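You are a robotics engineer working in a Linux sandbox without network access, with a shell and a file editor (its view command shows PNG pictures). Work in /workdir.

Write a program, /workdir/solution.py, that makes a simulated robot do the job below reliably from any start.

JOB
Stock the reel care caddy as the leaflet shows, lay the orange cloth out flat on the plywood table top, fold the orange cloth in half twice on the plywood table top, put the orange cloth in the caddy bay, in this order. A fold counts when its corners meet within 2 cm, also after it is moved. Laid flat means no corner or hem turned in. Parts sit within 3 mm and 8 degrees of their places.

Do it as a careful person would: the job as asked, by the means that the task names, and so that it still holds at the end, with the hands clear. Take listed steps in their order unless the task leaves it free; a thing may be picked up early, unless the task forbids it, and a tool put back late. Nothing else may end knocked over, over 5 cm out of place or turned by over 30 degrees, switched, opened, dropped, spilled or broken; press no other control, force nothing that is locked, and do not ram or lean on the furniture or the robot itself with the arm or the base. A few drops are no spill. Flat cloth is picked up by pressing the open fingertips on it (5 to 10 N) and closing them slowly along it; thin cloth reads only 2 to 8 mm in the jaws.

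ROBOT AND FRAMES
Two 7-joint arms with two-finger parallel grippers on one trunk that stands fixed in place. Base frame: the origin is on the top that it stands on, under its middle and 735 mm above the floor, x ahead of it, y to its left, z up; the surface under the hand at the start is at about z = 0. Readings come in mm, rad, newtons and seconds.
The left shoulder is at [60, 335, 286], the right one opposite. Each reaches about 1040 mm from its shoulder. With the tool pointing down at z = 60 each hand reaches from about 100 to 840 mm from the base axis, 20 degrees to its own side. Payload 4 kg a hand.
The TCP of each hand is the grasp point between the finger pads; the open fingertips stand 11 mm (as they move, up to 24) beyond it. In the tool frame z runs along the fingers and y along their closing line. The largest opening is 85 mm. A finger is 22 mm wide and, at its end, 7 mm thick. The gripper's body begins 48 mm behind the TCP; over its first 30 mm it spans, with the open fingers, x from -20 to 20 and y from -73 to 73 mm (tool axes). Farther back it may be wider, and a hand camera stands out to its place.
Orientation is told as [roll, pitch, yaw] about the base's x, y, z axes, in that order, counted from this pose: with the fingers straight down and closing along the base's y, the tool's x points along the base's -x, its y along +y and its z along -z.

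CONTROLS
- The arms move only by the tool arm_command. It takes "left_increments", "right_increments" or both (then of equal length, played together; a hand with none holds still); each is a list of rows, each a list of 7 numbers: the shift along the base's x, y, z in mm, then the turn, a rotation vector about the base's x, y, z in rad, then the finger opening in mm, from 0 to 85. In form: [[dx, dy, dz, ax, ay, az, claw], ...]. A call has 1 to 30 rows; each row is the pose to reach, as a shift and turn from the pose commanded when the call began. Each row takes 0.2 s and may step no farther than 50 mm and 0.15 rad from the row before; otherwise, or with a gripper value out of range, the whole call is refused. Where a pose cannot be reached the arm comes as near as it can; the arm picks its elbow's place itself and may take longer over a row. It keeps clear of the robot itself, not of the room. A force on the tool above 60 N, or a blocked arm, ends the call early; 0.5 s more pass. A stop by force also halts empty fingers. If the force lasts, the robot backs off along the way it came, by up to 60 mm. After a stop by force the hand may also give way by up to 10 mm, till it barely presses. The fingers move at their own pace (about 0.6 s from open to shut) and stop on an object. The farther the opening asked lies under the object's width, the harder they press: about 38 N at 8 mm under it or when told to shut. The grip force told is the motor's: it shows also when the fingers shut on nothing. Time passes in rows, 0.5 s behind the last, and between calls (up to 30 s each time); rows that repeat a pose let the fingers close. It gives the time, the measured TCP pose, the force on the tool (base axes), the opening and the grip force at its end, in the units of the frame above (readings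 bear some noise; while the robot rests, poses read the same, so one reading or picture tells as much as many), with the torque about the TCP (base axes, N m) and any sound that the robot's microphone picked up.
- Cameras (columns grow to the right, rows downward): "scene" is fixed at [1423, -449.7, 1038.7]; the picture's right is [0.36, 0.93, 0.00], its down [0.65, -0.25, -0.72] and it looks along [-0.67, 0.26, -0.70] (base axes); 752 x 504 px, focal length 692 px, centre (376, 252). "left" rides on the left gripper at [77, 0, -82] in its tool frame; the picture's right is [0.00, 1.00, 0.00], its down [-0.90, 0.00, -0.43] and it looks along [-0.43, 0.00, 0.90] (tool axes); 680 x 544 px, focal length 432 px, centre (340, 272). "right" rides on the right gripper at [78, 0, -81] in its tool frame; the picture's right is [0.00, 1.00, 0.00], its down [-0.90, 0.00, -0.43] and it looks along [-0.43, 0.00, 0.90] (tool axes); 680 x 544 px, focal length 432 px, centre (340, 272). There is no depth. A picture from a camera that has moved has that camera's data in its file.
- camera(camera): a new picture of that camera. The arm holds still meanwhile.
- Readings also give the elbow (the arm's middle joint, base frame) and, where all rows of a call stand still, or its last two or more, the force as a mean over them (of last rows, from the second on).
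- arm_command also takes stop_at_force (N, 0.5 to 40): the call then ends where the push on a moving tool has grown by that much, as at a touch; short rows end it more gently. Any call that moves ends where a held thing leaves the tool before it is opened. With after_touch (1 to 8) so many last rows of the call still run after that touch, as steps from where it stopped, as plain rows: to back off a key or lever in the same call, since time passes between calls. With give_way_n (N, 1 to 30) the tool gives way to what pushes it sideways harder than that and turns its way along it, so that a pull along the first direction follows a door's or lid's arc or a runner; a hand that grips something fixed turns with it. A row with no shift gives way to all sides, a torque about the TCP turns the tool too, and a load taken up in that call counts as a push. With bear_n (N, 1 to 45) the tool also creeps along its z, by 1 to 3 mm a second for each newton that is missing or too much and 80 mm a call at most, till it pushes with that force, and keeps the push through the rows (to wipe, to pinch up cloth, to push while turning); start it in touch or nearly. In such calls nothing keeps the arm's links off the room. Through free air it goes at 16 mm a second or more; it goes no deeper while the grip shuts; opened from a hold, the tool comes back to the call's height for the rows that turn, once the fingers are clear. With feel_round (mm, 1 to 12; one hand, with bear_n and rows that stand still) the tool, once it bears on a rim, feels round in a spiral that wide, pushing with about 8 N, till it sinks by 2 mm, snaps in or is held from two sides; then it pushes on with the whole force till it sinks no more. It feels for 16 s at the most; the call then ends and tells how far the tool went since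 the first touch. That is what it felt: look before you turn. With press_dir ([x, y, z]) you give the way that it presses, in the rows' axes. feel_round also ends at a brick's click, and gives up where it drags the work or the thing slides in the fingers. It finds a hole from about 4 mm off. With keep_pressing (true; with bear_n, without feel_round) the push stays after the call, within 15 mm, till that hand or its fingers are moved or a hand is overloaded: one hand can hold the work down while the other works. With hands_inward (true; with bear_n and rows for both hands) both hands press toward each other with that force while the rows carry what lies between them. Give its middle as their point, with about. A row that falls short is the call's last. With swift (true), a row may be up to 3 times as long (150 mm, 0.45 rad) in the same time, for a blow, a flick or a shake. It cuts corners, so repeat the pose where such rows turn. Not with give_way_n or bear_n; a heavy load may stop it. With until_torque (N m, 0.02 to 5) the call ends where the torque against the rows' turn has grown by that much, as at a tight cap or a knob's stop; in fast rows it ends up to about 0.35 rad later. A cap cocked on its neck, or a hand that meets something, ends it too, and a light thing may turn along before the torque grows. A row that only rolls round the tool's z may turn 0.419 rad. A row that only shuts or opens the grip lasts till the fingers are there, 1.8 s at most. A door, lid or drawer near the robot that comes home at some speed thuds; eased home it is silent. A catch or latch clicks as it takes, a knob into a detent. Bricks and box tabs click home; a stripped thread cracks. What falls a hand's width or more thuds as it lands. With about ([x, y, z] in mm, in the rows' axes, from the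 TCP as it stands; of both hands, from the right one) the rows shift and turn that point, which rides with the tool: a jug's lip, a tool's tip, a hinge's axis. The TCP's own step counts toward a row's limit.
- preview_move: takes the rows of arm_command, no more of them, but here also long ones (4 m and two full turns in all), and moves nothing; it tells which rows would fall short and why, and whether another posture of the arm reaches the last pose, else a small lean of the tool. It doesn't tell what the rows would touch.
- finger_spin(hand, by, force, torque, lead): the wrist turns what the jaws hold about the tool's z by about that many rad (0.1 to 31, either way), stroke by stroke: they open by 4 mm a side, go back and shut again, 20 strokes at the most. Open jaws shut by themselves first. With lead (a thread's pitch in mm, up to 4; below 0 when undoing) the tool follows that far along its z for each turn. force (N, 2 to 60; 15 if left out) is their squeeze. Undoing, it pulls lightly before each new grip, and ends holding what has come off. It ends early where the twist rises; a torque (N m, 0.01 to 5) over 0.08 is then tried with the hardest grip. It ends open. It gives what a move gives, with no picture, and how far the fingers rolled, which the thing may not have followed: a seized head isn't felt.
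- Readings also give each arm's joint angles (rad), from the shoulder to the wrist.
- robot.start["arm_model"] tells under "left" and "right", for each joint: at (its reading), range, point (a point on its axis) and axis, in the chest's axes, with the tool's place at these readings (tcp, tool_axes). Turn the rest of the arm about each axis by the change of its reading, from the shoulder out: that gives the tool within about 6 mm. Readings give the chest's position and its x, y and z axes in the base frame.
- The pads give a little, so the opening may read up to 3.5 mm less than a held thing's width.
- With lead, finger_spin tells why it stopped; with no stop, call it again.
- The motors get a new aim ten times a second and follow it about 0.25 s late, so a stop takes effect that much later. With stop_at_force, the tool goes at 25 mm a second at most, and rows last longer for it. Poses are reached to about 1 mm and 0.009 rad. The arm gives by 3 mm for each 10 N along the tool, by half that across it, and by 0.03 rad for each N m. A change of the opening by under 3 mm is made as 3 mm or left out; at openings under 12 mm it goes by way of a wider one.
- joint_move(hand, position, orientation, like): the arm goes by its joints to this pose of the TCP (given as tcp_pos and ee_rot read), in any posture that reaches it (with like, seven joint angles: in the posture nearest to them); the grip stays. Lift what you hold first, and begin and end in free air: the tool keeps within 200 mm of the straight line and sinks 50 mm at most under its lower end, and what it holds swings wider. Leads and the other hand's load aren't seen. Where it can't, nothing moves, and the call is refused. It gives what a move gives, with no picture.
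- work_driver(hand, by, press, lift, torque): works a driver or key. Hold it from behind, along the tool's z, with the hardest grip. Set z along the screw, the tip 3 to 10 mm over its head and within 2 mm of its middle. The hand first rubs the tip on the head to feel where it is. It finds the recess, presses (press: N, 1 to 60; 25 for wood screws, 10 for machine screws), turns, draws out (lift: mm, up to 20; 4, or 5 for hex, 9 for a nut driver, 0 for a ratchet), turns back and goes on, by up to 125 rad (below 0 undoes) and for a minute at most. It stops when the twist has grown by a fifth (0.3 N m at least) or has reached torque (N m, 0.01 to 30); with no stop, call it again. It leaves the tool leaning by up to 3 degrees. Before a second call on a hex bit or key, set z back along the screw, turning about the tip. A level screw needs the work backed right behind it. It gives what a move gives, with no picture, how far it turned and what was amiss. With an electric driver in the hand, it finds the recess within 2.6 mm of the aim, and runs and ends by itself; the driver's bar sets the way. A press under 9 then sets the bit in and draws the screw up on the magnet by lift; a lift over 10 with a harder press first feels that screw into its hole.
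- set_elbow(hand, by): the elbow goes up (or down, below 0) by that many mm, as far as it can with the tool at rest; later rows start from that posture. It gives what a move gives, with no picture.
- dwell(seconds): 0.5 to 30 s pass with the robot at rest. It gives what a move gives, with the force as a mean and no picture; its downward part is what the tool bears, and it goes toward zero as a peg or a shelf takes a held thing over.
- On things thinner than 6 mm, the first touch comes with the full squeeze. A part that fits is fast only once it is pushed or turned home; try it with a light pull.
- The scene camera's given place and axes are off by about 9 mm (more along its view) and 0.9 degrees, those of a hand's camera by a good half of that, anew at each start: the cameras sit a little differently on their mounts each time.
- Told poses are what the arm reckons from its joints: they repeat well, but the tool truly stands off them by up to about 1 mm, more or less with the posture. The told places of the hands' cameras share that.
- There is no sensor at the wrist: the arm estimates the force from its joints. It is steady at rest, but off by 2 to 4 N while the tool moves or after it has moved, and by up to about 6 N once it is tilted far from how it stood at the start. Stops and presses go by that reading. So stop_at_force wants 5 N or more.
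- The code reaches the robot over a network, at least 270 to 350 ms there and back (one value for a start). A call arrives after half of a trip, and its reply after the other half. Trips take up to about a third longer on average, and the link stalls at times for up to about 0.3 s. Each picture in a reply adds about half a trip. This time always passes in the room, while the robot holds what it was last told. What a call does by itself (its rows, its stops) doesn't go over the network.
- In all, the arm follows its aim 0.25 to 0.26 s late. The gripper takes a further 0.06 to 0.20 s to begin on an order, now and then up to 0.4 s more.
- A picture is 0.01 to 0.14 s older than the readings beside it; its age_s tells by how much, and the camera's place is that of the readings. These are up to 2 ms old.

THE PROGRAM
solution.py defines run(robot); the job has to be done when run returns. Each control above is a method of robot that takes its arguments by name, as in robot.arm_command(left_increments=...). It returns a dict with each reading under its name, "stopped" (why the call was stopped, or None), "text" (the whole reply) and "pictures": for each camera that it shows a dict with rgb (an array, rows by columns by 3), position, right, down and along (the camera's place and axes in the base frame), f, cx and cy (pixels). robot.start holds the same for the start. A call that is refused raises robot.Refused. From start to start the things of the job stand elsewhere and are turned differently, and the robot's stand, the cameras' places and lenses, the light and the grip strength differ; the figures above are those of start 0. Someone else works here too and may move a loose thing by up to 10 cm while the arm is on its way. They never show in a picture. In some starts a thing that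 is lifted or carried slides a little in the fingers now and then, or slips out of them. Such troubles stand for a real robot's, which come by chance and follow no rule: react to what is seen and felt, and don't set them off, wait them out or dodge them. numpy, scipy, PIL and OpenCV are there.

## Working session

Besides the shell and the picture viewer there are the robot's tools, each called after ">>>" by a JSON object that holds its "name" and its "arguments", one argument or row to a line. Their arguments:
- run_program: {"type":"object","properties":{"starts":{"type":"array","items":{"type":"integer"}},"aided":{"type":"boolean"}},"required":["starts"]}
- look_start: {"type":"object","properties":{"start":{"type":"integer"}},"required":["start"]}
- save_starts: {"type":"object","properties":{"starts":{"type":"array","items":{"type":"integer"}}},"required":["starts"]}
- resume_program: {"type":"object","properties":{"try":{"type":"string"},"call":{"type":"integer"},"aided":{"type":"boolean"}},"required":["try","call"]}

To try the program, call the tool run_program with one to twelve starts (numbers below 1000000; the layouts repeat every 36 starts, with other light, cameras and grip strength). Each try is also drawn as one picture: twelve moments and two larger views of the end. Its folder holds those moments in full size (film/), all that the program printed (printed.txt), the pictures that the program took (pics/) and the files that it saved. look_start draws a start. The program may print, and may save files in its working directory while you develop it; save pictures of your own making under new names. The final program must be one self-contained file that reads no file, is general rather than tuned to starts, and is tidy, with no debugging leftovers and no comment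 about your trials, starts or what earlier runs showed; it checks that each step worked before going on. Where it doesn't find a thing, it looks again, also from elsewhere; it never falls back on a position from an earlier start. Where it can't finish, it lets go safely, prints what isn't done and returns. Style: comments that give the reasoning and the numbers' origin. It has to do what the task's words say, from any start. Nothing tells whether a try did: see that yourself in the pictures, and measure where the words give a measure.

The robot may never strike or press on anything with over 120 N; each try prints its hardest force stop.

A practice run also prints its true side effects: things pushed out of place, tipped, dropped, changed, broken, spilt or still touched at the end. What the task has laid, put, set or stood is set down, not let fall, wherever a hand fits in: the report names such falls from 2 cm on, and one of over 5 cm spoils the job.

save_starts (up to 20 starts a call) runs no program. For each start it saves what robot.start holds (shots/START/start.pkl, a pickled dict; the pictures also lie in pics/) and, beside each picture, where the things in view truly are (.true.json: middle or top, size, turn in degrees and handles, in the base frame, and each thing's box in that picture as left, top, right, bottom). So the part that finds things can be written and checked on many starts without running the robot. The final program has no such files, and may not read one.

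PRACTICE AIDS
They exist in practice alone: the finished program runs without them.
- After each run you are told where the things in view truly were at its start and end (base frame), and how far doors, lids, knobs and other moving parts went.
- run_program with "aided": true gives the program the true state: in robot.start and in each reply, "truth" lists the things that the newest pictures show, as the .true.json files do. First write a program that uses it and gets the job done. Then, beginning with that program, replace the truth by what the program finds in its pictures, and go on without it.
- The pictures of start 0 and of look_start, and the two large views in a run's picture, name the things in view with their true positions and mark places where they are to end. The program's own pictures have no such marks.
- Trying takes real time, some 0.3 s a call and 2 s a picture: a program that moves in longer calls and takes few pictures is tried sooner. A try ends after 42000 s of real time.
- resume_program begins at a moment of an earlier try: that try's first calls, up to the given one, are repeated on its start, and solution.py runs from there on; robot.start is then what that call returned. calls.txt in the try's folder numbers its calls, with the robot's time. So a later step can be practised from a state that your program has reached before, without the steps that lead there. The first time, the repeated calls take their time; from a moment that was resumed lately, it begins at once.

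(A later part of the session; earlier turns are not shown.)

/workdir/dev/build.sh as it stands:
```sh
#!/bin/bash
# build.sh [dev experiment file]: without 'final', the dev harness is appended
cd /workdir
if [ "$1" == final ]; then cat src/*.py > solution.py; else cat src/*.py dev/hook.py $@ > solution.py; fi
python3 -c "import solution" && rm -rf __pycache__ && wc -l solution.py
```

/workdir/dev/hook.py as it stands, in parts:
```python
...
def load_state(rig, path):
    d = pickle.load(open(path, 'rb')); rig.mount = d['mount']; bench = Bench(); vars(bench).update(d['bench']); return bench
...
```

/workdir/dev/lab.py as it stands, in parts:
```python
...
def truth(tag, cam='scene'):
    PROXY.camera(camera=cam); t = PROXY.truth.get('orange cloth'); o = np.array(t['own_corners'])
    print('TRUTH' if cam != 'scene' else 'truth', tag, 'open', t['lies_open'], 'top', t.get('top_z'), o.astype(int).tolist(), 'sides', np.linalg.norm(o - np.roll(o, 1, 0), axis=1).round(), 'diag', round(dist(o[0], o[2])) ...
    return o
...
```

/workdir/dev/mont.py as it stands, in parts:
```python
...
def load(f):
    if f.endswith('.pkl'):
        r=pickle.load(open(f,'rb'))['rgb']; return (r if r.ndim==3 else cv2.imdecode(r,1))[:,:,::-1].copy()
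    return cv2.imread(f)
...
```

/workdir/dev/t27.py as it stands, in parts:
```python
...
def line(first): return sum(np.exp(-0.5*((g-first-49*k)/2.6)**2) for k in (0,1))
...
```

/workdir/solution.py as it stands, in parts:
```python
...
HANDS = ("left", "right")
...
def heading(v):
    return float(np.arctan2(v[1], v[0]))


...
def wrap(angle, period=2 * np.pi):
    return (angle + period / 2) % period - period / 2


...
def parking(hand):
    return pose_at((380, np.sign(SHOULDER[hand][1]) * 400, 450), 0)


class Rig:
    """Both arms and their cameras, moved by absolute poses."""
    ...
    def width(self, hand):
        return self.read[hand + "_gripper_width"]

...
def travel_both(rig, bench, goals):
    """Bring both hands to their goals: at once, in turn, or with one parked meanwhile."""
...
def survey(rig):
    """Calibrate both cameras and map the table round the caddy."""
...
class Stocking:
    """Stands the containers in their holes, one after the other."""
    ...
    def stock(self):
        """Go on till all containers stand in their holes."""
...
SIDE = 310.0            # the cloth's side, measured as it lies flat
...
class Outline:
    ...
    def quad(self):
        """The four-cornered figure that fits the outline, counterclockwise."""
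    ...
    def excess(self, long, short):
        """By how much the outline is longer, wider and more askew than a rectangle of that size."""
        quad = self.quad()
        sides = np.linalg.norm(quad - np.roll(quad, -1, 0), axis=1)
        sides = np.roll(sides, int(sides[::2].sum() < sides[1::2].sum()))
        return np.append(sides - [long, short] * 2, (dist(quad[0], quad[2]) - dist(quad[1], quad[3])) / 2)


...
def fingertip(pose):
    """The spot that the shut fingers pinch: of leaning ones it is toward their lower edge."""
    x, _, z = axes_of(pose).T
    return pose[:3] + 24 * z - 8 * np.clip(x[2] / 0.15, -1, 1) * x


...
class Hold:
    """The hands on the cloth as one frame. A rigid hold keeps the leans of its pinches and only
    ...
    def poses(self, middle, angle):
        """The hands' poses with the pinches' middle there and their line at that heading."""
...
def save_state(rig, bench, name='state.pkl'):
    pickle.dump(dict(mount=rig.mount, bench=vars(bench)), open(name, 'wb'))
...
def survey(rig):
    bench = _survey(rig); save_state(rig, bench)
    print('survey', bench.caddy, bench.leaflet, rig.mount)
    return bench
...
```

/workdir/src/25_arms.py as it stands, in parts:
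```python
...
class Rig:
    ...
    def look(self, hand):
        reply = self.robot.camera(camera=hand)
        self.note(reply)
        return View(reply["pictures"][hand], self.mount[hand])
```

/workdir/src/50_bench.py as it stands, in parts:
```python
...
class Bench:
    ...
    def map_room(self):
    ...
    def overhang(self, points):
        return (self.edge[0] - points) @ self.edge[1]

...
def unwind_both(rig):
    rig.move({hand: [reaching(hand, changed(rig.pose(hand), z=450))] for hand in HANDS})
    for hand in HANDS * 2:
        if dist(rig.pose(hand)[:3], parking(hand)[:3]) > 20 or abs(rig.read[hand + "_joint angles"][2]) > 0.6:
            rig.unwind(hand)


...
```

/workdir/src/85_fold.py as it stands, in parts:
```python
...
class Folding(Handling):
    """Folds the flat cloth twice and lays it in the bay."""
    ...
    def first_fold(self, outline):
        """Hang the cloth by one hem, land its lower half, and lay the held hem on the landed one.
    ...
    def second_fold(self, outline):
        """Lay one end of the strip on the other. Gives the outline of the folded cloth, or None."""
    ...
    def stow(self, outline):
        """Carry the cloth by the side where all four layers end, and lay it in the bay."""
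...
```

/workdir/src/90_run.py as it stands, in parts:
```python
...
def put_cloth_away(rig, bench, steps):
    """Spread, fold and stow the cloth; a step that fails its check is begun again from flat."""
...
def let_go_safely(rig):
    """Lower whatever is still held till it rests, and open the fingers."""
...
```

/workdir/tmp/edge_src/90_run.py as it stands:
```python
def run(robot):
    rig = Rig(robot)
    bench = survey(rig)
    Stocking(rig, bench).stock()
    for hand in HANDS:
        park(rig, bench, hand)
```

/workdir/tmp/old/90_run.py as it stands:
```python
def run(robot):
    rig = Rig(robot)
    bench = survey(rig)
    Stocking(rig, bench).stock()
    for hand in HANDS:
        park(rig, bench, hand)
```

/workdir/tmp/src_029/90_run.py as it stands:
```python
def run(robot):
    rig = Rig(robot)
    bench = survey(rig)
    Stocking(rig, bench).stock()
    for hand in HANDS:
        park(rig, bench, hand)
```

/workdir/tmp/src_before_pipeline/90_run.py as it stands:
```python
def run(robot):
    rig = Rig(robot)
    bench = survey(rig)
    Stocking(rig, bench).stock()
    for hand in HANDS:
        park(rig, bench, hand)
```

```bash
cd /workdir; cat > dev/x8.py <<'EOF'
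import json
def ev(kind, **k):
    print('EV', json.dumps(dict(kind=kind, n=PROXY.n, t=round(RIG.read['clock']), **k), default=lambda x: np.round(x, 2).tolist()))
def cloth_now():
    t = PROXY.truth.get('orange cloth') or {}
    return dict(own=t.get('own_corners'), open=t.get('lies_open'), top=t.get('top_z'))
class TimeUp(BaseException): pass
LIMIT = 900
def wrapm(owner, name, after, before=None):
    f = owner[name] if isinstance(owner, dict) else getattr(owner, name)
    def g(*a, **k):
        if before: before(*a, **k)
        r = f(*a, **k)
        try: after(r, *a, **k)
        except Exception: traceback.print_exc(file=sys.stdout)
        return r
    owner.__setitem__(name, g) if isinstance(owner, dict) else setattr(owner, name, g)
def in_time(*a, **k):
    if RIG.read['clock'] > LIMIT: raise TimeUp()
_ri = Rig.__init__
def _rinit(self, robot):
    global RIG
    RIG = self; _ri(self, robot)
Rig.__init__ = _rinit
wrapm(Handling, 'look', lambda ol, *a, **k: ev('look', area=ol.area / SIDE ** 2, whole=bool(ol.whole), quad=ol.quad()[:, :2], **cloth_now()))
def _plans(r, self, outline, flip):
    if r: c, poses, lane, way, over = r[0]; print("NOTE spread", round(c, 2), [(fingertip(q)[:2].round(), round(np.degrees(wrap(q[3] - Hold(poses).heading - np.pi / 2, np.pi)))) for q in poses.values()], lane, "over %.1f" % over)
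wrapm(Spreading, 'spread_plans', _plans, in_time)
wrapm(Spreading, 'drag', lambda r, *a: print('NOTE drag'))
wrapm(Spreading, 'stretch', lambda r, s, hold: print('NOTE stretch', round(hold.span)))
wrapm(Spreading, 'sweep', lambda r, s, p, lack: print("NOTE sweep", p[:2].round(), lack[:2].round()))
wrapm(Spreading, 'tidy', lambda r, *a: ev('tidied', says=bool(r), **cloth_now()))
wrapm(Handling, 'pinch', lambda r, s, poses, *a: print('NOTE pinch', bool(r), [round(RIG.width(h), 1) for h in poses], [q.round(2).tolist() for q in poses.values()]))
wrapm(Handling, 'slide', lambda r, *a: print('NOTE slid', r and (r[0][:, :2].round().tolist(), round(r[1], 2))))
wrapm(Folding, 'landed_hem', lambda r, s, lane, w: ev('landed', hem=r, lane=[*lane.middle[:2], heading(lane.trail)], w=[RIG.width(h) for h in HANDS], **cloth_now()))
wrapm(Folding, 'to_the_edge', lambda r, s, *a: print('NOTE edge', r and (s.bench.overhang(r[0][:2]), r[1], r[2][-1], r[3][-1]), s.bench.edge))
wrapm(Folding, 'by_the_faces', lambda r, *a: print('NOTE faces', r))
wrapm(globals(), 'well_folded', lambda r, ol, L: ev('folded', ok=bool(r), L=L, excess=ol.excess(L, SIDE / 2), area=ol.area / SIDE ** 2, **cloth_now()))
wrapm(Folding, 'first_fold', lambda r, *a: ev('fold1', ok=bool(r)))
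wrapm(Folding, 'second_fold', lambda r, *a: ev('fold2', ok=bool(r)))
wrapm(Folding, 'stow', lambda r, *a: ev('stowed', ok=bool(r), **cloth_now()))
wrapm(Bench, 'follow_caddy', lambda r, *a: print('follow_caddy', r))
def dev_run(robot):
    rig, steps = Rig(robot), list(STEPS); bench = survey(rig); ev('surveyed')
    try: Stocking(rig, bench).stock(); ev('stocked')
    except Exception: traceback.print_exc(file=sys.stdout); ev('stockfail'); let_go_safely(rig)
    save_state(rig, bench)
    try: put_cloth_away(rig, bench, steps); ev('done')
    except TimeUp: ev('timeup')
    finally: save_state(rig, bench, 'state_end.pkl')
    travel_both(rig, bench, {hand: parking(hand) for hand in HANDS})
EOF
cat > dev/evs.py <<'EOF'
import sys,json,glob,numpy as np
def gaps(o): o=np.array(o); D=np.linalg.norm(o[:,None]-o,axis=2); return sorted(int(D[i,j]) for i in range(4) for j in range(i))
def show(d):
    print('==',d[14:]); line=[]
    for l in open(d+'/log.txt'):
        s=None
        if l.startswith('EV '):
            e=json.loads(l[3:]); k=e['kind']; s='%d#%d %s'%(e['t'],e['n'],k); o=e.get('own')
            if k=='look':
                s='#%d %.2f'%(e['n'],e['open'] if o else e['area'])
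                if '-v' in sys.argv and o: o=np.array(o); s+=' a%.2f %s z%s'%(e['area'],[int(np.linalg.norm(o[i]-o[i-1])) for i in range(4)],o[:,2].astype(int).tolist())
            elif k=='tidied': s+=' %s'%e['says']+(' %s z%s'%(gaps(o)[:4],np.array(o)[:,2].astype(int).tolist()) if o else '')
            elif k=='folded': s+=' %s ex%s'%(e['ok'],np.round(e['excess']).astype(int).tolist())+(' GAPS%s'%gaps(o)[:2 if e['L']>200 else 6] if o else '')
            elif k=='landed': s+=' %s lane%s'%(e['hem'],e['lane'])+(' true%s'%[p for p in o if p[2]<40] if o else '')
            elif k=='stowed': s+=' %s'%e['ok']
            elif 'ok' in e: s+=' %s'%e['ok']
        elif l.startswith('NOTE'): s=l.rstrip().replace('array','').replace('np.float64','').replace('  ',' ')[5:190] if '-v' in sys.argv else (l.split()[1] if l.split()[1] in('spread','sweep','slid','drag') else None)
        elif 'Trouble' in l[:25] or 'Error' in l[:25] or 'REFUSED' in l or ('STOP' in l and 'changed by as much as was asked;' not in l) or 'TXT' in l: s='!!'+(l.split()[0]+' '+l[max(l.find('STOP'),l.find('TXT')):] if l.startswith('  #') and 'REFUSED' not in l else l).strip()[:150]
        if s: line.append(s)
    print(('\n' if '-v' in sys.argv else ' | ').join(line))
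for a in sys.argv[1:]:
    if a[0]!='-':
        for d in sorted(glob.glob('/workdir/runs/'+a),key=lambda d:int(d.split('start')[-1])): show(d)
EOF
dev/build.sh dev/x8.py; python3 -m pyflakes solution.py 2>/dev/null | head; python3 - <<'EOF'
import json,glob
# which layouts have which stand, and where the cloth starts
import pickle,numpy as np
for d in sorted(glob.glob('/workdir/shots/*'),key=lambda d:int(d.split('/')[-1])):
    f=glob.glob(d+'/**/*scene*.true.json',recursive=True)
    if not f: continue
    T=json.load(open(f[0])); T=T if isinstance(T,list) else T.get('things',T); T={t['name']:t for t in T}
    c=T['reel care caddy']; cl=T.get('orange cloth',{})
    print(d.split('/')[-1],c['centre'][:2],c['yaw'],cl.get('centre'),cl.get('lies_open'),end=' ; ')
EOF
```

```text
2548 solution.py
0 [445.0, -2.0] 0.0 [895.0, 69.0, 21.0] 0.29 ; 1 [313.0, -104.0] -45.0 [638.0, -416.0, 19.0] 0.3 ; 2 [445.0, -2.0] 0.0 [860.0, -2.0, 21.0] 0.25 ; 3 [445.0, -2.0] 0.0 [885.0, 43.0, 22.0] 0.24 ; 4 [445.0, -2.0] 0.0 [906.0, 44.0, 20.0] 0.24 ; 5 [395.0, -2.0] 0.0 [814.0, 4.0, 20.0] 0.33 ; 6 [445.0, -2.0] 0.0 [926.0, 34.0, 25.0] 0.24 ; 7 [445.0, -2.0] 0.0 [891.0, -31.0, 21.0] 0.3 ; 8 [445.0, -2.0] 0.0 [881.0, 63.0, 23.0] 0.24 ; 9 [445.0, -2.0] 0.0 [849.0, 63.0, 20.0] 0.28 ; 10 [445.0, -2.0] 0.0 [872.0, -4.0, 21.0] 0.24 ; 11 [445.0, -2.0] 0.0 [876.0, 31.0, 21.0] 0.31 ; 12 [445.0, -2.0] 0.0 [870.0, -6.0, 19.0] 0.28 ; 13 [445.0, -2.0] 0.0 [904.0, -7.0, 21.0] 0.23 ; 14 [445.0, -2.0] 0.0 [896.0, 60.0, 21.0] 0.24 ; 15 [313.0, -104.0] -45.0 [617.0, -402.0, 21.0] 0.3 ; 16 [445.0, -2.0] 0.0 [903.0, 50.0, 21.0] 0.3 ; 17 [445.0, -2.0] 0.0 [885.0, -16.0, 20.0] 0.3 ; 18 [445.0, -2.0] 0.0 [865.0, 12.0, 20.0] 0.3 ; 19 [313.0, -104.0] -45.0 [654.0, -341.0, 21.0] 0.26 ; 20 [445.0, -2.0] 0.0 [878.0, 45.0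, 23.0] 0.21 ; 21 [445.0, -2.0] 0.0 [911.0, 70.0, 21.0] 0.26 ; 22 [445.0, -2.0] 0.0 [852.0, -14.0, 20.0] 0.26 ; 23 [445.0, -2.0] 0.0 [857.0, 7.0, 21.0] 0.32 ; 24 [395.0, -2.0] 0.0 [845.0, 69.0, 23.0] 0.23 ; 25 [445.0, -2.0] 0.0 [892.0, 12.0, 23.0] 0.26 ; 26 [445.0, -2.0] 0.0 [836.0, 56.0, 22.0] 0.23 ; 27 [445.0, -2.0] 0.0 [874.0, 63.0, 20.0] 0.27 ; 28 [445.0, -2.0] 0.0 [878.0, 74.0, 22.0] 0.22 ; 29 [445.0, -2.0] 0.0 [863.0, -11.0, 20.0] 0.3 ; 30 [445.0, -2.0] 0.0 [895.0, -3.0, 23.0] 0.24 ; 31 [278.0, -210.0] -45.0 [617.0, -481.0, 22.0] 0.26 ; 32 [445.0, -2.0] 0.0 [867.0, 72.0, 23.0] 0.26 ; 33 [278.0, -210.0] -45.0 [649.0, -482.0, 20.0] 0.31 ; 34 [445.0, -2.0] 0.0 [891.0, -26.0, 23.0] 0.22 ; 35 [445.0, -2.0] 0.0 [889.0, -7.0, 22.0] 0.23 ; 36 [445.0, -2.0] 0.0 [895.0, 69.0, 21.0] 0.29 ; 37 [313.0, -104.0] -45.0 [638.0, -416.0, 19.0] 0.3 ; 38 [445.0, -2.0] 0.0 [860.0, -2.0, 21.0] 0.25 ; 39 [445.0, -2.0] 0.0 [885.0, 43.0, 22.0] 0.24 ; 
```

```bash
cd /workdir; cat > dev/l9.py <<'EOF'
def dev_run(robot):
    rig = Rig(robot); bench = load_state(rig, '/workdir/runs/033_start6/state.pkl'); save_state(rig, bench)
    for hand in HANDS: rig.opening[hand] = 85.0 if rig.width(hand) > 80 else 0.0 if rig.width(hand) < 12 else rig.width(hand)
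    unwind_both(rig)
    try: Stocking(rig, bench).stock(); ev('stocked')
    except Exception: traceback.print_exc(file=sys.stdout); ev('stockfail'); let_go_safely(rig)
    save_state(rig, bench); bench.map_room(); F = Folding(rig, bench); F.spot = np.array([772., -95, 0])
    for k in range(2):
        done = F.first_fold(F.look())
        if done: break
    done = done and F.second_fold(done); done = done and F.stow(done); save_state(rig, bench, 'state_end.pkl')
    travel_both(rig, bench, {hand: parking(hand) for hand in HANDS})
EOF
dev/build.sh dev/x8.py dev/l9.py
```

```text
2560 solution.py
```

>>> {"name": "resume_program", "arguments": {
  "try": "033_start6",
  "call": 56,
  "aided": true
}}

```text
start 6: the program ran to its end; ended at 600 s after 181 calls; force stops 0; side effects: none; picture: runs/045_start6/film.png
truly, at the start (base frame, mm): grease jar middle [515.0, -77.0, 32.0], turned 42.0 degrees; polish jar middle [375.0, -77.0, 36.0], turned -42.0 degrees; cleaner bottle middle [445.0, -80.0, 52.0], turned 0.0 degrees; reel oil bottle middle [540.0, 8.0, 49.0], turned 57.0 degrees; swab tube middle [413.0, 6.0, 49.0], turned -19.0 degrees; wax stick middle [350.0, 3.0, 40.0], turned -57.0 degrees; graphite tube middle [477.0, 10.0, 46.0], turned 19.0 degrees; orange cloth middle [926.0, 34.0, 25.0], its own corners [[885.0, -52.0, 20.0], [950.0, -12.0, 3.0], [981.0, -16.0, 15.0], [807.0, 85.0, 1.0]], 24% lying open; plywood table top top [445.0, -2.0, 0.0], turned 0.0 degrees; caddy bay top [445.0, -28.0, 8.0], turned 0.0 degrees; caddy leaflet middle [471.0, 262.0, 133.0], turned -5.0 degrees; reel care caddy middle [445.0, -2.0, 14.0], turned 0.0 degrees
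truly, at the end (base frame, mm): grease jar middle [337.0, 106.0, 32.0], turned 41.0 degrees; polish jar middle [386.0, 105.0, 36.0], turned -42.0 degrees; cleaner bottle middle [429.0, 105.0, 52.0], turned 0.0 degrees; reel oil bottle middle [470.0, 105.0, 49.0], turned 57.0 degrees; swab tube middle [505.0, 105.0, 49.0], turned -19.0 degrees; wax stick middle [536.0, 105.0, 40.0], turned -57.0 degrees; graphite tube middle [564.0, 105.0, 46.0], turned 18.0 degrees; orange cloth middle [463.0, -28.0, 12.0], its own corners [[540.0, 39.0, 15.0], [534.0, 49.0, 13.0], [541.0, 47.0, 10.0], [532.0, 44.0, 17.0]], 27% lying open; plywood table top top [445.0, -2.0, 0.0], turned 0.0 degrees; caddy bay top [445.0, -28.0, 8.0], turned 0.0 degrees; caddy leaflet middle [471.0, 262.0, 133.0], turned -5.0 degrees
```

```bash
cd /workdir; python3 dev/evs.py 045_start6 -v | cut -c1-230; grep -v '^  #' runs/045_start6/log.txt | grep -v '^EV\|^NOTE' | cut -c1-150 | head -120
```

```text
== 045_start6
408#108 stocked
#114 0.96 a1.00 [297, 307, 314, 310] z[11, 10, 1, 1]
pinch True [2.7, 2.1] [[899.58, 53.12, 24.65, 0.0, 0.73, 0.0, 40.0], [903.31, -203.35, 25.27, 0.0, 0.61, 0.0, 40.0]]
446#124 landed [798.85, -50.72, -3.11] lane[790.0, -70.0, -3.141592653589793] true[[798.0, 103.0, 2.0], [803.0, -207.0, 1.0]]
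#132 0.50 a0.50 [39, 274, 10, 316] z[3, 6, 1, 1]
466#132 folded True ex[7, -9, 6, 3, 0] GAPS[10, 39]
466#132 fold1 True
slid ([[616.0, -426.0], [771.0, -426.0], [771.0, -116.0], [616.0, -116.0]], (-0.05))
#140 0.51 a0.50 [28, 285, 9, 315] z[3, 6, 1, -5]
edge (([23.9 , 16.07]), 'right', ([ 695.45, -431.21,  6.66,  -0.32,  0.53,  1.27,  50. ]), ([ 701.41, -111.99,  30.16,  0.12,  0.38,  -0.67,  0. ])) (([ 818.71, -403.12,  0. ]), ([ 0., 
faces True
#150 0.25 a0.27 [16, 13, 7, 15] z[11, 6, 2, 16]
513#150 folded True ex[7, 1, 6, 5, 2] GAPS[7, 10, 13, 15, 15, 16]
513#150 fold2 True
slid ([[601.0, -426.0], [756.0, -426.0], [756.0, -271.0], [601.0, -271.0]], (-1.56))
#160 0.26 a0.26 [10, 11, 12, 16] z[4, 5, -7, 9]
slid ([[541.0, -426.0], [696.0, -426.0], [697.0, -271.0], [542.0, -271.0]], (-0.0))
#167 0.27 a0.26 [9, 11, 11, 15] z[0, 1, -10, 5]
edge (([23.3 , 25.74]), 'right', ([ 625.79, -430.77,  6.84,  -0.21,  0.35,  1.32,  50. ]), ([526.5 , -21.83, 38.08,  1.49, -0.6 ,  0.26,  0. ])) (([ 450.05, -402.73,  0. ]), ([ 0., 1., 
faces True
#180 0.27 a0.25 [9, 11, 7, 11] z[15, 13, 10, 17]
596#180 folded True ex[3, -1, 2, 0, 6] GAPS[6, 7, 9, 9, 11, 11]
596#180 stowed True
fit_rack 0.92 [-0.   -0.22  0.05]
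follow_caddy True
find_standing(grease jar) -> S([465.   22.2   8. ] [0. 0. 1.] 0.04) [0.0s]
in_its_hole(grease jar, [445.09  -3.05  -0.  ]) -> False [0.0s]
find_lying(grease jar) -> S([461.2  29.   26.9] [ 0.31 -0.95  0.  ] 0.05) [0.0s]
find_standing(cleaner bottle) -> S([445.3 -81.5   8. ] [0. 0. 1.] 0.47) [0.0s]
find_standing(reel oil bottle) -> S([540.7   6.7   8. ] [0. 0. 1.] 0.41) [0.0s]
in_its_hole(reel oil bottle, [445.09  -3.05  -0.  ]) -> False [0.0s]
find_lying(reel oil bottle) -> S([642.2 -48.3  12.5] [-0.98 -0.21  0.  ] 0.20) [0.3s]
find_standing(swab tube) -> S([413.3   4.8   8. ] [0. 0. 1.] 0.52) [0.0s]
find_standing(graphite tube) -> S([477.4   9.1   8. ] [0. 0. 1.] 0.38) [0.0s]
in_its_hole(graphite tube, [445.09  -3.05  -0.  ]) -> False [0.0s]
find_lying(graphite tube) -> S([502.2 -11.5  15. ] [-0.72  0.69  0.  ] 0.21) [0.1s]
find_standing(polish jar) -> S([375.  -78.8   8. ] [0. 0. 1.] 0.57) [0.0s]
find_standing(wax stick) -> S([349.6   2.1   8. ] [0. 0. 1.] 0.55) [0.0s]
fit_rack 1.00 [-0.05  0.4  -0.08]
follow_caddy True
find_standing(grease jar) -> S([515.8 -78.3   8. ] [0. 0. 1.] 0.58) [0.0s]
find_standing(grease jar) -> S([515.5 -78.2   8. ] [0. 0. 1.] 0.56) [0.0s]
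take(right, grease jar) -> S([-0.3  0.  47.9] [-0. -0. -1.] 0.58) [0.2s]
find_in_grip(grease jar, [338.8 105.4  99.5  -0.   -0.    0.   32.8], S([-0.3  0.  47.9] [-0. -0. -1.] 0.58)) -> S([-0.3  0.  47.9] [-0. -0. -1.] 0.58
fit_rack 0.33 [-0.36 -0.56 -0.05]
insert(right, grease jar, S([-0.3  0.  47.9] [-0. -0. -1.] 0.58)) -> None [0.3s]
fit_rack 0.33 [0.03 0.13 0.13]
in_its_hole(grease jar, [444.72  -3.07  -0.  ]) -> True [0.0s]
find_standing(polish jar) -> S([375.1 -78.1   8. ] [0. 0. 1.] 0.67) [0.0s]
take(right, polish jar) -> S([ 0.7 -0.  48. ] [ 0.01  0.   -1.  ] 0.64) [0.2s]
find_in_grip(polish jar, [384.5 105.2  89.8  -0.    0.   -0.   27.8], S([ 0.7 -0.  48. ] [ 0.01  0.   -1.  ] 0.64)) -> S([ 0.7 -0.  48. ] [ 0.01  0.  
fit_rack 0.35 [-0.19  0.12 -0.25]
insert(right, polish jar, S([ 0.7 -0.  48. ] [ 0.01  0.   -1.  ] 0.64)) -> None [0.3s]
fit_rack 0.45 [ 0.05 -0.2   0.12]
in_its_hole(polish jar, [444.58  -3.15  -0.  ]) -> True [0.0s]
find_standing(cleaner bottle) -> S([445.2 -81.    8. ] [0. 0. 1.] 0.60) [0.0s]
take(right, cleaner bottle) -> S([-0.1 -0.  47.7] [ 0. -0. -1.] 0.54) [0.2s]
find_in_grip(cleaner bottle, [429.7 105.5  89.5  -0.    0.   -0.   24. ], S([-0.1 -0.  47.7] [ 0. -0. -1.] 0.54)) -> S([-0.1 -0.  47.7] [ 0. -0. -1.] 
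fit_rack 0.39 [0.32 0.02 0.13]
insert(right, cleaner bottle, S([-0.1 -0.  47.7] [ 0. -0. -1.] 0.54)) -> None [0.4s]
fit_rack 0.60 [-0.21  0.01 -0.16]
in_its_hole(cleaner bottle, [444.7   -3.11  -0.  ]) -> True [0.0s]
find_standing(reel oil bottle) -> S([540.3   6.8   8. ] [0. 0. 1.] 0.66) [0.0s]
take(right, reel oil bottle) -> S([-1.  0. 48.] [ 0.  0. -1.] 0.71) [0.2s]
find_in_grip(reel oil bottle, [470.2 104.5  88.9  -0.   -0.    0.   20. ], S([-1.  0. 48.] [ 0.  0. -1.] 0.71)) -> S([-1.  0. 48.] [ 0.  0. -1.] 0.71)
fit_rack 0.53 [0.27 0.23 0.15]
insert(right, reel oil bottle, S([-1.  0. 48.] [ 0.  0. -1.] 0.71)) -> None [0.3s]
fit_rack 0.68 [-0.11 -0.19 -0.14]
in_its_hole(reel oil bottle, [444.86  -3.07  -0.  ]) -> True [0.0s]
find_standing(swab tube) -> S([412.7   4.9   8. ] [0. 0. 1.] 0.63) [0.0s]
take(right, swab tube) -> S([ 0.1 -0.  47.9] [-0.  0. -1.] 0.60) [0.2s]
find_in_grip(swab tube, [504.2 104.5  89.7  -0.    0.    0.   16. ], S([ 0.1 -0.  47.9] [-0.  0. -1.] 0.60)) -> S([ 0.1 -0.  47.9] [-0.  0. -1.] 0.60)
fit_rack 0.41 [-0.57  0.39 -0.45]
insert(right, swab tube, S([ 0.1 -0.  47.9] [-0.  0. -1.] 0.60)) -> None [0.4s]
fit_rack 0.62 [ 0.46 -0.39  0.38]
in_its_hole(swab tube, [444.75  -3.07  -0.  ]) -> True [0.0s]
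find_standing(wax stick) -> S([350.    2.1   8. ] [0. 0. 1.] 0.59) [0.0s]
take(right, wax stick) -> S([ 0.4 -0.  48. ] [-0.  0. -1.] 0.67) [0.2s]
find_in_grip(wax stick, [535.9  104.2   89.6   -0.01  -0.     0.    11.8 ], S([ 0.4 -0.  48. ] [-0.  0. -1.] 0.67)) -> S([ 0.4 -0.  48. ] [-0.  0. -1.
fit_rack 0.30 [-0.08  0.33 -0.01]
insert(right, wax stick, S([ 0.4 -0.  48. ] [-0.  0. -1.] 0.67)) -> None [0.3s]
fit_rack 0.53 [ 0.3  -0.21  0.02]
in_its_hole(wax stick, [444.97  -2.95  -0.  ]) -> True [0.0s]
find_standing(graphite tube) -> S([477.    8.7   8. ] [0. 0. 1.] 0.65) [0.0s]
take(right, graphite tube) -> S([-0.7 -0.  48.2] [-0. -0. -1.] 0.65) [0.2s]
find_in_grip(graphite tube, [565.2  104.7   89.9   -0.01  -0.01   0.     9.  ], S([-0.7 -0.  48.2] [-0. -0. -1.] 0.65)) -> S([-0.7 -0.  48.2] [-0. -0.
fit_rack 0.21 [ 0.35 -0.11  0.11]
find_in_grip(graphite tube, [565.8  104.9   89.     0.     0.01  -0.     9.  ], S([-0.7 -0.  48.2] [-0. -0. -1.] 0.65)) -> S([-0.7 -0.  48.2] [-0. -0.
fit_rack 0.18 [-0.53  0.5  -0.35]
insert(right, graphite tube, S([-0.7 -0.  48.2] [-0. -0. -1.] 0.65)) -> None [0.6s]
fit_rack 0.38 [-0.08 -0.34  0.32]
in_its_hole(graphite tube, [444.71  -2.9   -0.  ]) -> True [0.0s]
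fit_rack 0.31 [-0.2  -0.22  0.02]
fit_rack 0.31 [-0.2  -0.22  0.02]
follow_caddy False
```

View /workdir/runs/045_start6/film.png

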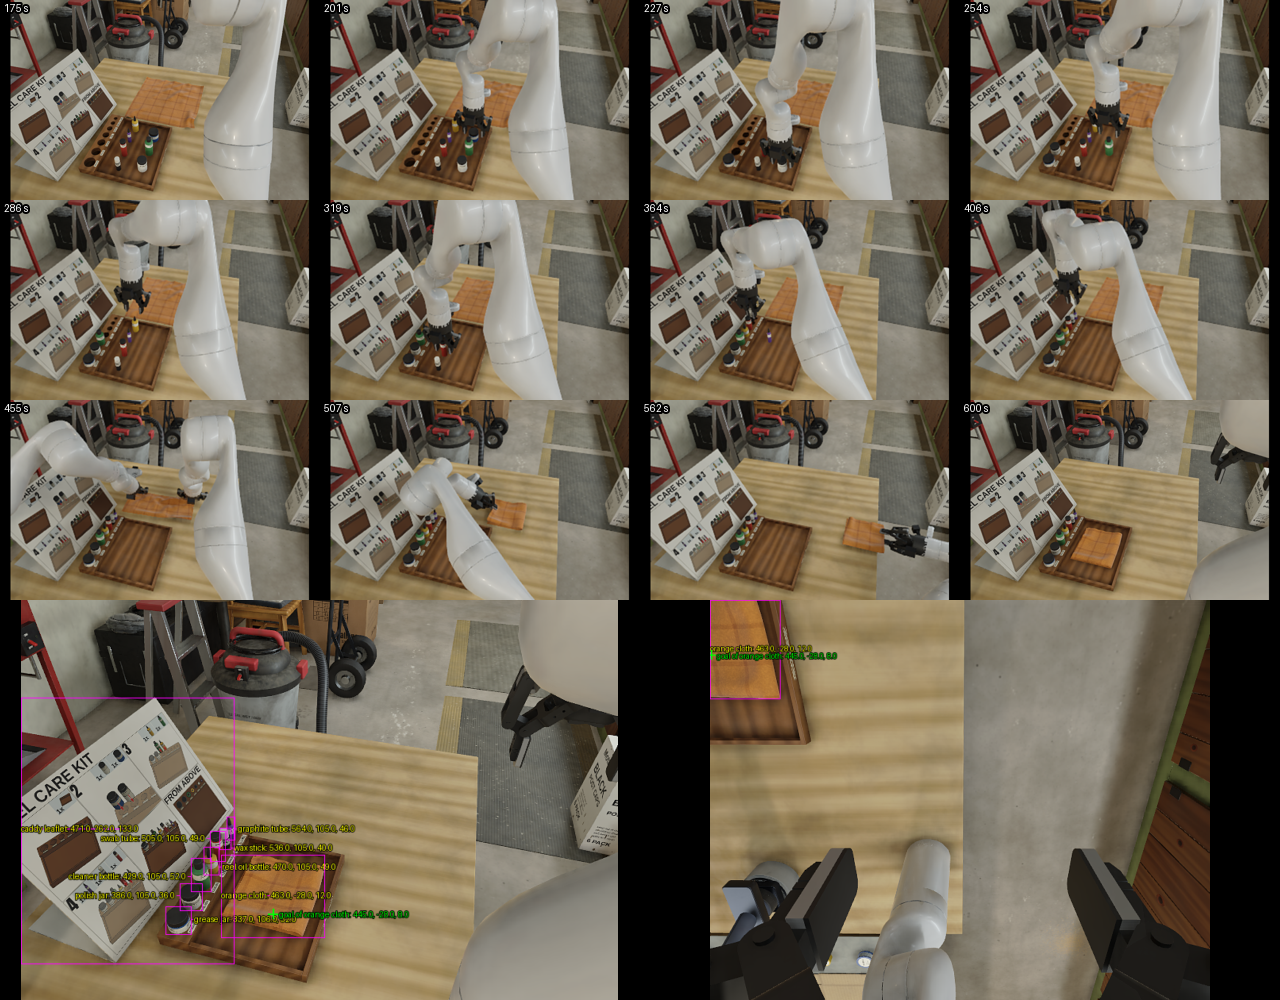

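```bash
cd /workdir; wc -l src/*; cat src/85_fold.py
```

```text
    80 src/10_head.py
    52 src/20_view.py
   175 src/25_arms.py
   136 src/30_caddy.py
   260 src/40_parts.py
   324 src/50_bench.py
   346 src/60_stock.py
   146 src/70_outline.py
   260 src/75_plan.py
   177 src/77_edge.py
   127 src/80_handling.py
   157 src/82_spread.py
   140 src/85_fold.py
    45 src/90_run.py
  2425 total
# ------------------------------------------------------- folding and stowing the cloth

def well_folded(outline, length):
    """Layers that lie apart make the outline larger than the folded cloth, or askew."""
    return np.abs(outline.excess(length, SIDE / 2)).max() < 24


class Folding(Handling):
    """Folds the flat cloth twice and lays it in the bay."""

    def __init__(self, rig, bench):
        super().__init__(rig, bench)
        self.loose = None     # from the folded cloth's middle toward its loose corners
        for u in (200, 0, 400, -200):
            if bench.edge is None:
                self.view_of(to_base(bench.frame(), (u, -300, 0)), 440)
        if bench.edge is None:
            raise Trouble("the table's edge wasn't found")
        self.places = {folding_over: edge_places(bench, SIDE, folding_over)}
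        self.lanes = Lanes(bench, FOLD, lambda lane: least_cost(itertools.islice(free_slides(bench, [
            (cost, end, place) for end in each_hem(laid_quad(lane, FOLD))[1::2]
            for cost, place in self.places[folding_over][::2]]), 1), 15))
        self.fold_places = functools.cache(lambda: fold_places(bench, self.lanes))

    def landed_hem(self, lane, width):
        """The frame of the hem that has landed, from what the cameras see past the held one."""
        corners, hems, middles = laid_quad(lane, FOLD)[:2], [], []
        for hand in HANDS:
            corner = min(corners, key=lambda corner: dist(corner, self.rig.pose(hand)[:3]))
            aside, view = unit(corner - corners.mean(0)), self.rig.look(hand)
            outline = see_cloth(self.bench, hand, view, corner, 0.04)
            seen = outline and landed_corner(view, outline, corner, lane.trail, aside)
            if seen:
                hems.append(seen[0])
                middles.append(seen[1] - aside * width / 2)
        if len(hems) < 2:
            return None
        line = fit_line(np.vstack(hems))
        trail = np.cross(UP, line[1])
        trail *= np.sign(trail @ lane.trail)
        return np.append(crossing(line, (np.mean(middles, 0), trail))[:2], heading(trail))

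    def first_fold(self, outline):
        """Hang the cloth by one hem, land its lower half, and lay the held hem on the landed one.
        Gives the outline of the folded cloth, or None."""
        bench, hems = self.bench, each_hem(outline.quad())
        plans = [plan for quad in hems for plan in fold_plans(bench, self.lanes, quad, outline)]
        if not plans:
            self.slide([(cost, quad, target) for cost, place in self.fold_places()
                        for quad in hems for target in each_hem(place)])
            return None
        _, quad, poses, lane, way = cheapest(plans)[0]
        hold = self.pinch(poses)
        if hold is None:
            return None
        hem = np.append(quad[:2, :2].mean(0), heading(axis_of(quad)))
        middle, angle = from_base(hem, hold.middle), hold.heading - hem[2]
        self.carry(hold, way[:-7])
        self.rig.wait(0.5)   # till it hangs still
        for places in (way[-7:-3], way[-3:-2]):   # from the second the cameras see more of it
            self.carry(hold, places, 20)
            hem = self.landed_hem(lane, dist(*quad[2:]))
            if hem is not None:
                lane = Lane(to_base(hem, middle), hem[2] + angle, toward(hem[2]))
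                break
        self.carry(hold, laying(lane, FOLD)[-4:], 18)
        self.smooth_out(HANDS)
        self.spot, self.loose = laid_quad(lane, FOLD).mean(0), -lane.trail
        outline = self.look(360)
        return outline if well_folded(outline, SIDE) else None

    def to_the_edge(self, quads, then, jut):
        """Slide the cloth till the first hem of one of these quads juts over the table's edge.
        Gives its quad then and the plan to take it there, or None."""
        bench, length = self.bench, length_of(quads[0])
        for _ in range(5):
            slid = self.slide([(cost, quad, target) for quad in quads
                               for cost, target in at_the_edge(bench, self.places[then], jut)])
            if slid is None:
                break
            self.loose = turn(slid[1]) @ self.loose
            quad = hem_first(self.look(360).quad(), axis_of(slid[0]))
            axis = axis_of(quad)
            quad[:2] -= axis * max(length - length_of(quad) - 8, 0)   # what hangs down doesn't show
            quads = [quad]
            if -3.5 < bench.overhang(quad[:2]).mean() - jut < 6 and axis @ bench.edge[1] > np.cos(0.12):
                # The loose corners stray least if the hand is a little nearer to them.
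                plan = clamp_plan(bench, quad, 13 * np.sign(np.cross(axis, UP) @ self.loose), then)
                if plan:
                    return quad, *plan[1:]
        return None

    def by_the_faces(self, quads, then, thickness):
        """Take a hem between the pads at the table's edge and lay it as then plans it. All its
        layers are held if the jaws read that thickness. True if that was done."""
        rig = self.rig
        for jut in (JUT, JUT + 6):
            plan = self.to_the_edge(quads, then, jut)
            if plan is None or not self.alone(plan[1], plan[2][0]):
                break
            quad, hand, take, lay, leave = plan
            rig.go(hand, *take[1:-1])
            if rig.go(hand, take[-1], stop_at_force=10):   # the reckoned force jumps at times
                rig.go(hand, take[-1], stop_at_force=10)
            rig.go(hand, *(changed(rig.pose(hand), opening=opening) for opening in (34, 20, 0, 0)))
            if rig.width(hand) > thickness:
                self.follow({hand: lay[:-5]}, 18)
                rig.wait(0.5)   # till it hangs still
                self.follow({hand: lay[-5:]}, 13)
                rig.go(hand, *leave, step=10)
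                return True
            rig.go(hand, take[-1], *take[::-1], step=25)
            quads = [hem_first(self.look(360).quad(), axis_of(quad))]
        return False

    def second_fold(self, outline):
        """Lay one end of the strip on the other. Gives the outline of the folded cloth, or None."""
        end = hem_first(outline.quad(), np.cross(UP, self.loose))
        if not self.by_the_faces([end, np.roll(end, 2, 0)], folding_over, 1.8):
            return None
        self.spot = self.spot + self.bench.edge[1] * SIDE / 4
        outline = self.look(320)
        return outline if well_folded(outline, SIDE / 2) else None

    def stow(self, outline):
        """Carry the cloth by the side where all four layers end, and lay it in the bay."""
        bench, quad = self.bench, hem_first(outline.quad(), -self.loose)
        self.loose = self.loose + bench.edge[1]
        seen = self.view_of(to_base(bench.frame(), (0, 40, 0)), 360)
        if seen:
            bench.follow_caddy(*seen)
        self.places[into_bay] = edge_places(bench, SIDE / 2, into_bay)
        if not self.by_the_faces([quad], into_bay, 3.8):
            return False
        self.spot = to_base(bench.frame(), at(BAY_MIDDLE, 0))
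        outline = self.look(320)
        local = from_base(bench.frame(), outline.border)[:, :2] - BAY_MIDDLE
        return (np.abs(local) < BAY_HALF + 6).all() and well_folded(outline, SIDE / 2)
```

```bash
cd /workdir; cat src/80_handling.py src/90_run.py
```

```text
# ------------------------------------------------------------------ handling the cloth

class Handling:
    """The looks and moves that all work on the cloth is made of."""

    def __init__(self, rig, bench):
        self.rig, self.bench = rig, bench
        self.spot = None      # where the cloth was last seen or laid

    def alone(self, hand, goal):
        """One hand goes to the goal, the other out of its way."""
        return travel_both(self.rig, self.bench, {hand: goal, other(hand): parking(other(hand))})

    def view_of(self, spot, height):
        """(hand, view) of the spot from that height, or from the next that is clear; or None."""
        hand = nearer_hand(spot)
        for height in range(height, 601, 40):
            pose = overlook(hand, spot, height, 0.25)
            if pose is not None and self.bench.clearance(hand, pose) > 15 and self.alone(hand, pose):
                view = self.rig.look(hand)
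                self.bench.find_edge(hand, view)
                return hand, view
        return None

    def look_at(self, spot, height):
        seen = self.view_of(spot, height)
        return seen and see_cloth(self.bench, *seen, spot)

    def look(self, height=520):
        """Look down on the cloth till a picture shows all of it; search the table if need be."""
        spots = [to_base(self.bench.frame(), (u, v, 0)) for u, v in
                 ((380, 0), (380, -250), (380, 250), (0, -250), (-380, 0))]
        spots = [self.spot] * (self.spot is not None) + spots
        for _ in range(9):
            outline = self.look_at(spots.pop(0), height) if spots else None
            if outline is not None:
                self.spot = outline.centre
                if outline.whole or height == 600:
                    return outline
                spots.insert(0, outline.centre)
            height = 600
        raise Trouble("the cloth wasn't found")

    def holding(self, hand):
        return self.rig.opening[hand] == 0 and self.rig.width(hand) > 1.1

    def touch_down(self, poses):
        """Bring the fingertips to 5 mm over these poses; False if they can't get there."""
        hover = {hand: reaching(hand, changed(pose, by=70 * UP)) for hand, pose in poses.items()}
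        if not travel_both(self.rig, self.bench, {hand: hover.get(hand, parking(hand)) for hand in HANDS}):
            return False
        for up, step in ((22, 45), (5, 8)):
            self.rig.move({hand: [changed(pose, by=up * UP)] for hand, pose in poses.items()}, step)
        return True

    def bear(self, changes, force, steps):
        """Press the fingertips on the table while each hand goes to its (opening, shift)."""
        ways = {}
        for hand, (opening, shift) in changes.items():
            here = self.rig.pose(hand)
            ways[hand] = [here] * 7    # the push takes over a second to build up
            for share in np.minimum(np.arange(1, steps + 3) / steps, 1):
                pose = changed(here, opening=here[6] + (opening - here[6]) * share, by=shift * share)
                ways[hand].append(changed(pose, by=UP * (tip_drop(pose) - tip_drop(here))))
        self.rig.move(ways, bear_n=force, press_dir=[0, 0, -1])

    def pinch(self, poses, rigid=True):
        """Press the open fingertips on the cloth and close them slowly; gives the hold or None."""
        rig = self.rig
        if not self.touch_down(poses):
            return None
        # The cloth between two hands can't stretch: the inner fingertips stay where they are.
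        self.bear({hand: (0, way * PINCH / 2) for hand, way in toward_each_other(poses).items()}, 8, 5)
        hold = Hold({hand: rig.pose(hand) for hand in poses}, rigid)
        rig.move({hand: [changed(rig.pose(hand), by=12 * UP)] for hand in poses})
        if all(map(self.holding, poses)):
            return hold
        self.smooth_out(poses)
        return None

    def withdraw(self, hands, opening, away=np.zeros(3)):
        rig = self.rig
        rig.move({hand: [changed(rig.pose(hand), opening=opening)] * 2
                  + [reaching(hand, changed(rig.pose(hand), opening=opening, by=by))
                     for by in (away + 15 * UP, away + 100 * UP)] for hand in hands}, 25)

    def smooth_out(self, hands):
        """Undo the pinches: the fingertips press on the cloth as they open, and pull it flat."""
        rig, opening = self.rig, PINCH + 8
        rig.move({hand: [changed(rig.pose(hand), by=-8 * UP)] for hand in hands}, 8)
        ways = toward_each_other({hand: rig.pose(hand) for hand in hands})
        self.bear({hand: (opening, -way * opening / 2) for hand, way in ways.items()}, 5, 6)
        self.withdraw(hands, opening)

    def follow(self, ways, step):
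        """Carry the cloth along each hand's poses. Where it slips out of a hand the call ends;
        then go on, so that the other hand still lays it down."""
        hand, first = next(iter(ways)), 0
        for _ in range(3):
            stopped = self.rig.move({hand: way[first:] for hand, way in ways.items()}, step)
            if "left the tool" not in (stopped or ""):
                break
            spans = [dist(pose[:3], self.rig.pose(hand)[:3]) for pose in ways[hand][first:]]
            first += min(np.argmin(spans) + 1, len(spans) - 1)

    def carry(self, hold, places, step=22.0):
        """Move the hold through these (middle, heading) places."""
        stations = [hold.poses(*place) for place in places]
        self.follow({hand: [poses[hand] for poses in stations] for hand in hold.hands}, step)
        hold.middle, hold.heading = places[-1]

    def slide(self, jobs):
        """Slide the cloth for the best of these (cost, quad, target), with two fingertips pressed
        on it; gives that target and the angle turned, or None."""
        rig, plan = self.rig, slide_plan(self.bench, jobs)
        if plan is None or not self.touch_down({plan[0]: plan[1][0]}):
            return None
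        hand, poses, target = plan
        for first in range(0, len(poses) - 1, 12):   # so many fit in one call
            here = rig.pose(hand)
            way = [changed(pose, by=UP * (here[2] - poses[first][2])) for pose in poses[first + 1:first + 13]]
            rig.go(hand, *[here] * 5, *way, step=30, bear_n=5, press_dir=[0, 0, -1])
        rig.go(hand, *(reaching(hand, changed(rig.pose(hand), by=up * UP)) for up in (25, 70)))
        self.spot = target.mean(0)
        return target, poses[-1][3] - poses[0][3]


# ----------------------------------------------------------------------------- the job

def put_cloth_away(rig, bench, steps):
    """Spread, fold and stow the cloth; a step that fails its check is begun again from flat."""
    bench.map_room()
    spreading, folding = Spreading(rig, bench), Folding(rig, bench)
    for attempt in itertools.count():
        steps[:] = STEPS[1:]
        done = spreading.flatten(attempt % 3 == 2)   # it may lie flat where it can't be folded
        for step in (folding.first_fold, folding.second_fold, folding.stow):
            del steps[0]
            folding.spot = done.centre
            done = step(done)
            if not done:
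                break
        else:
            steps.clear()
            return
        spreading.spot = folding.spot


STEPS = ["stocking the caddy", "laying the cloth flat", "its first fold", "its second fold",
         "putting it in the bay"]


def let_go_safely(rig):
    """Lower whatever is still held till it rests, and open the fingers."""
    for hand in HANDS:
        pose = rig.pose(hand)
        if rig.read[hand + "_grip_force"] > 8 and rig.width(hand) > 1.1:
            rig.feel_down(hand, changed(pose, z=tip_drop(pose) + 4), 6)
            rig.go(hand, changed(rig.pose(hand), opening=min(rig.width(hand) + 20, WIDE)))


def run(robot):
    rig, steps = Rig(robot), list(STEPS)
    try:
        bench = survey(rig)
        Stocking(rig, bench).stock()
        put_cloth_away(rig, bench, steps)
        travel_both(rig, bench, {hand: parking(hand) for hand in HANDS})
    except Exception as trouble:   # whatever it was, the hands must end empty and clear
        print(f"Not done: {', '.join(steps)} ({trouble})")
        let_go_safely(rig)
        unwind_both(rig)
```

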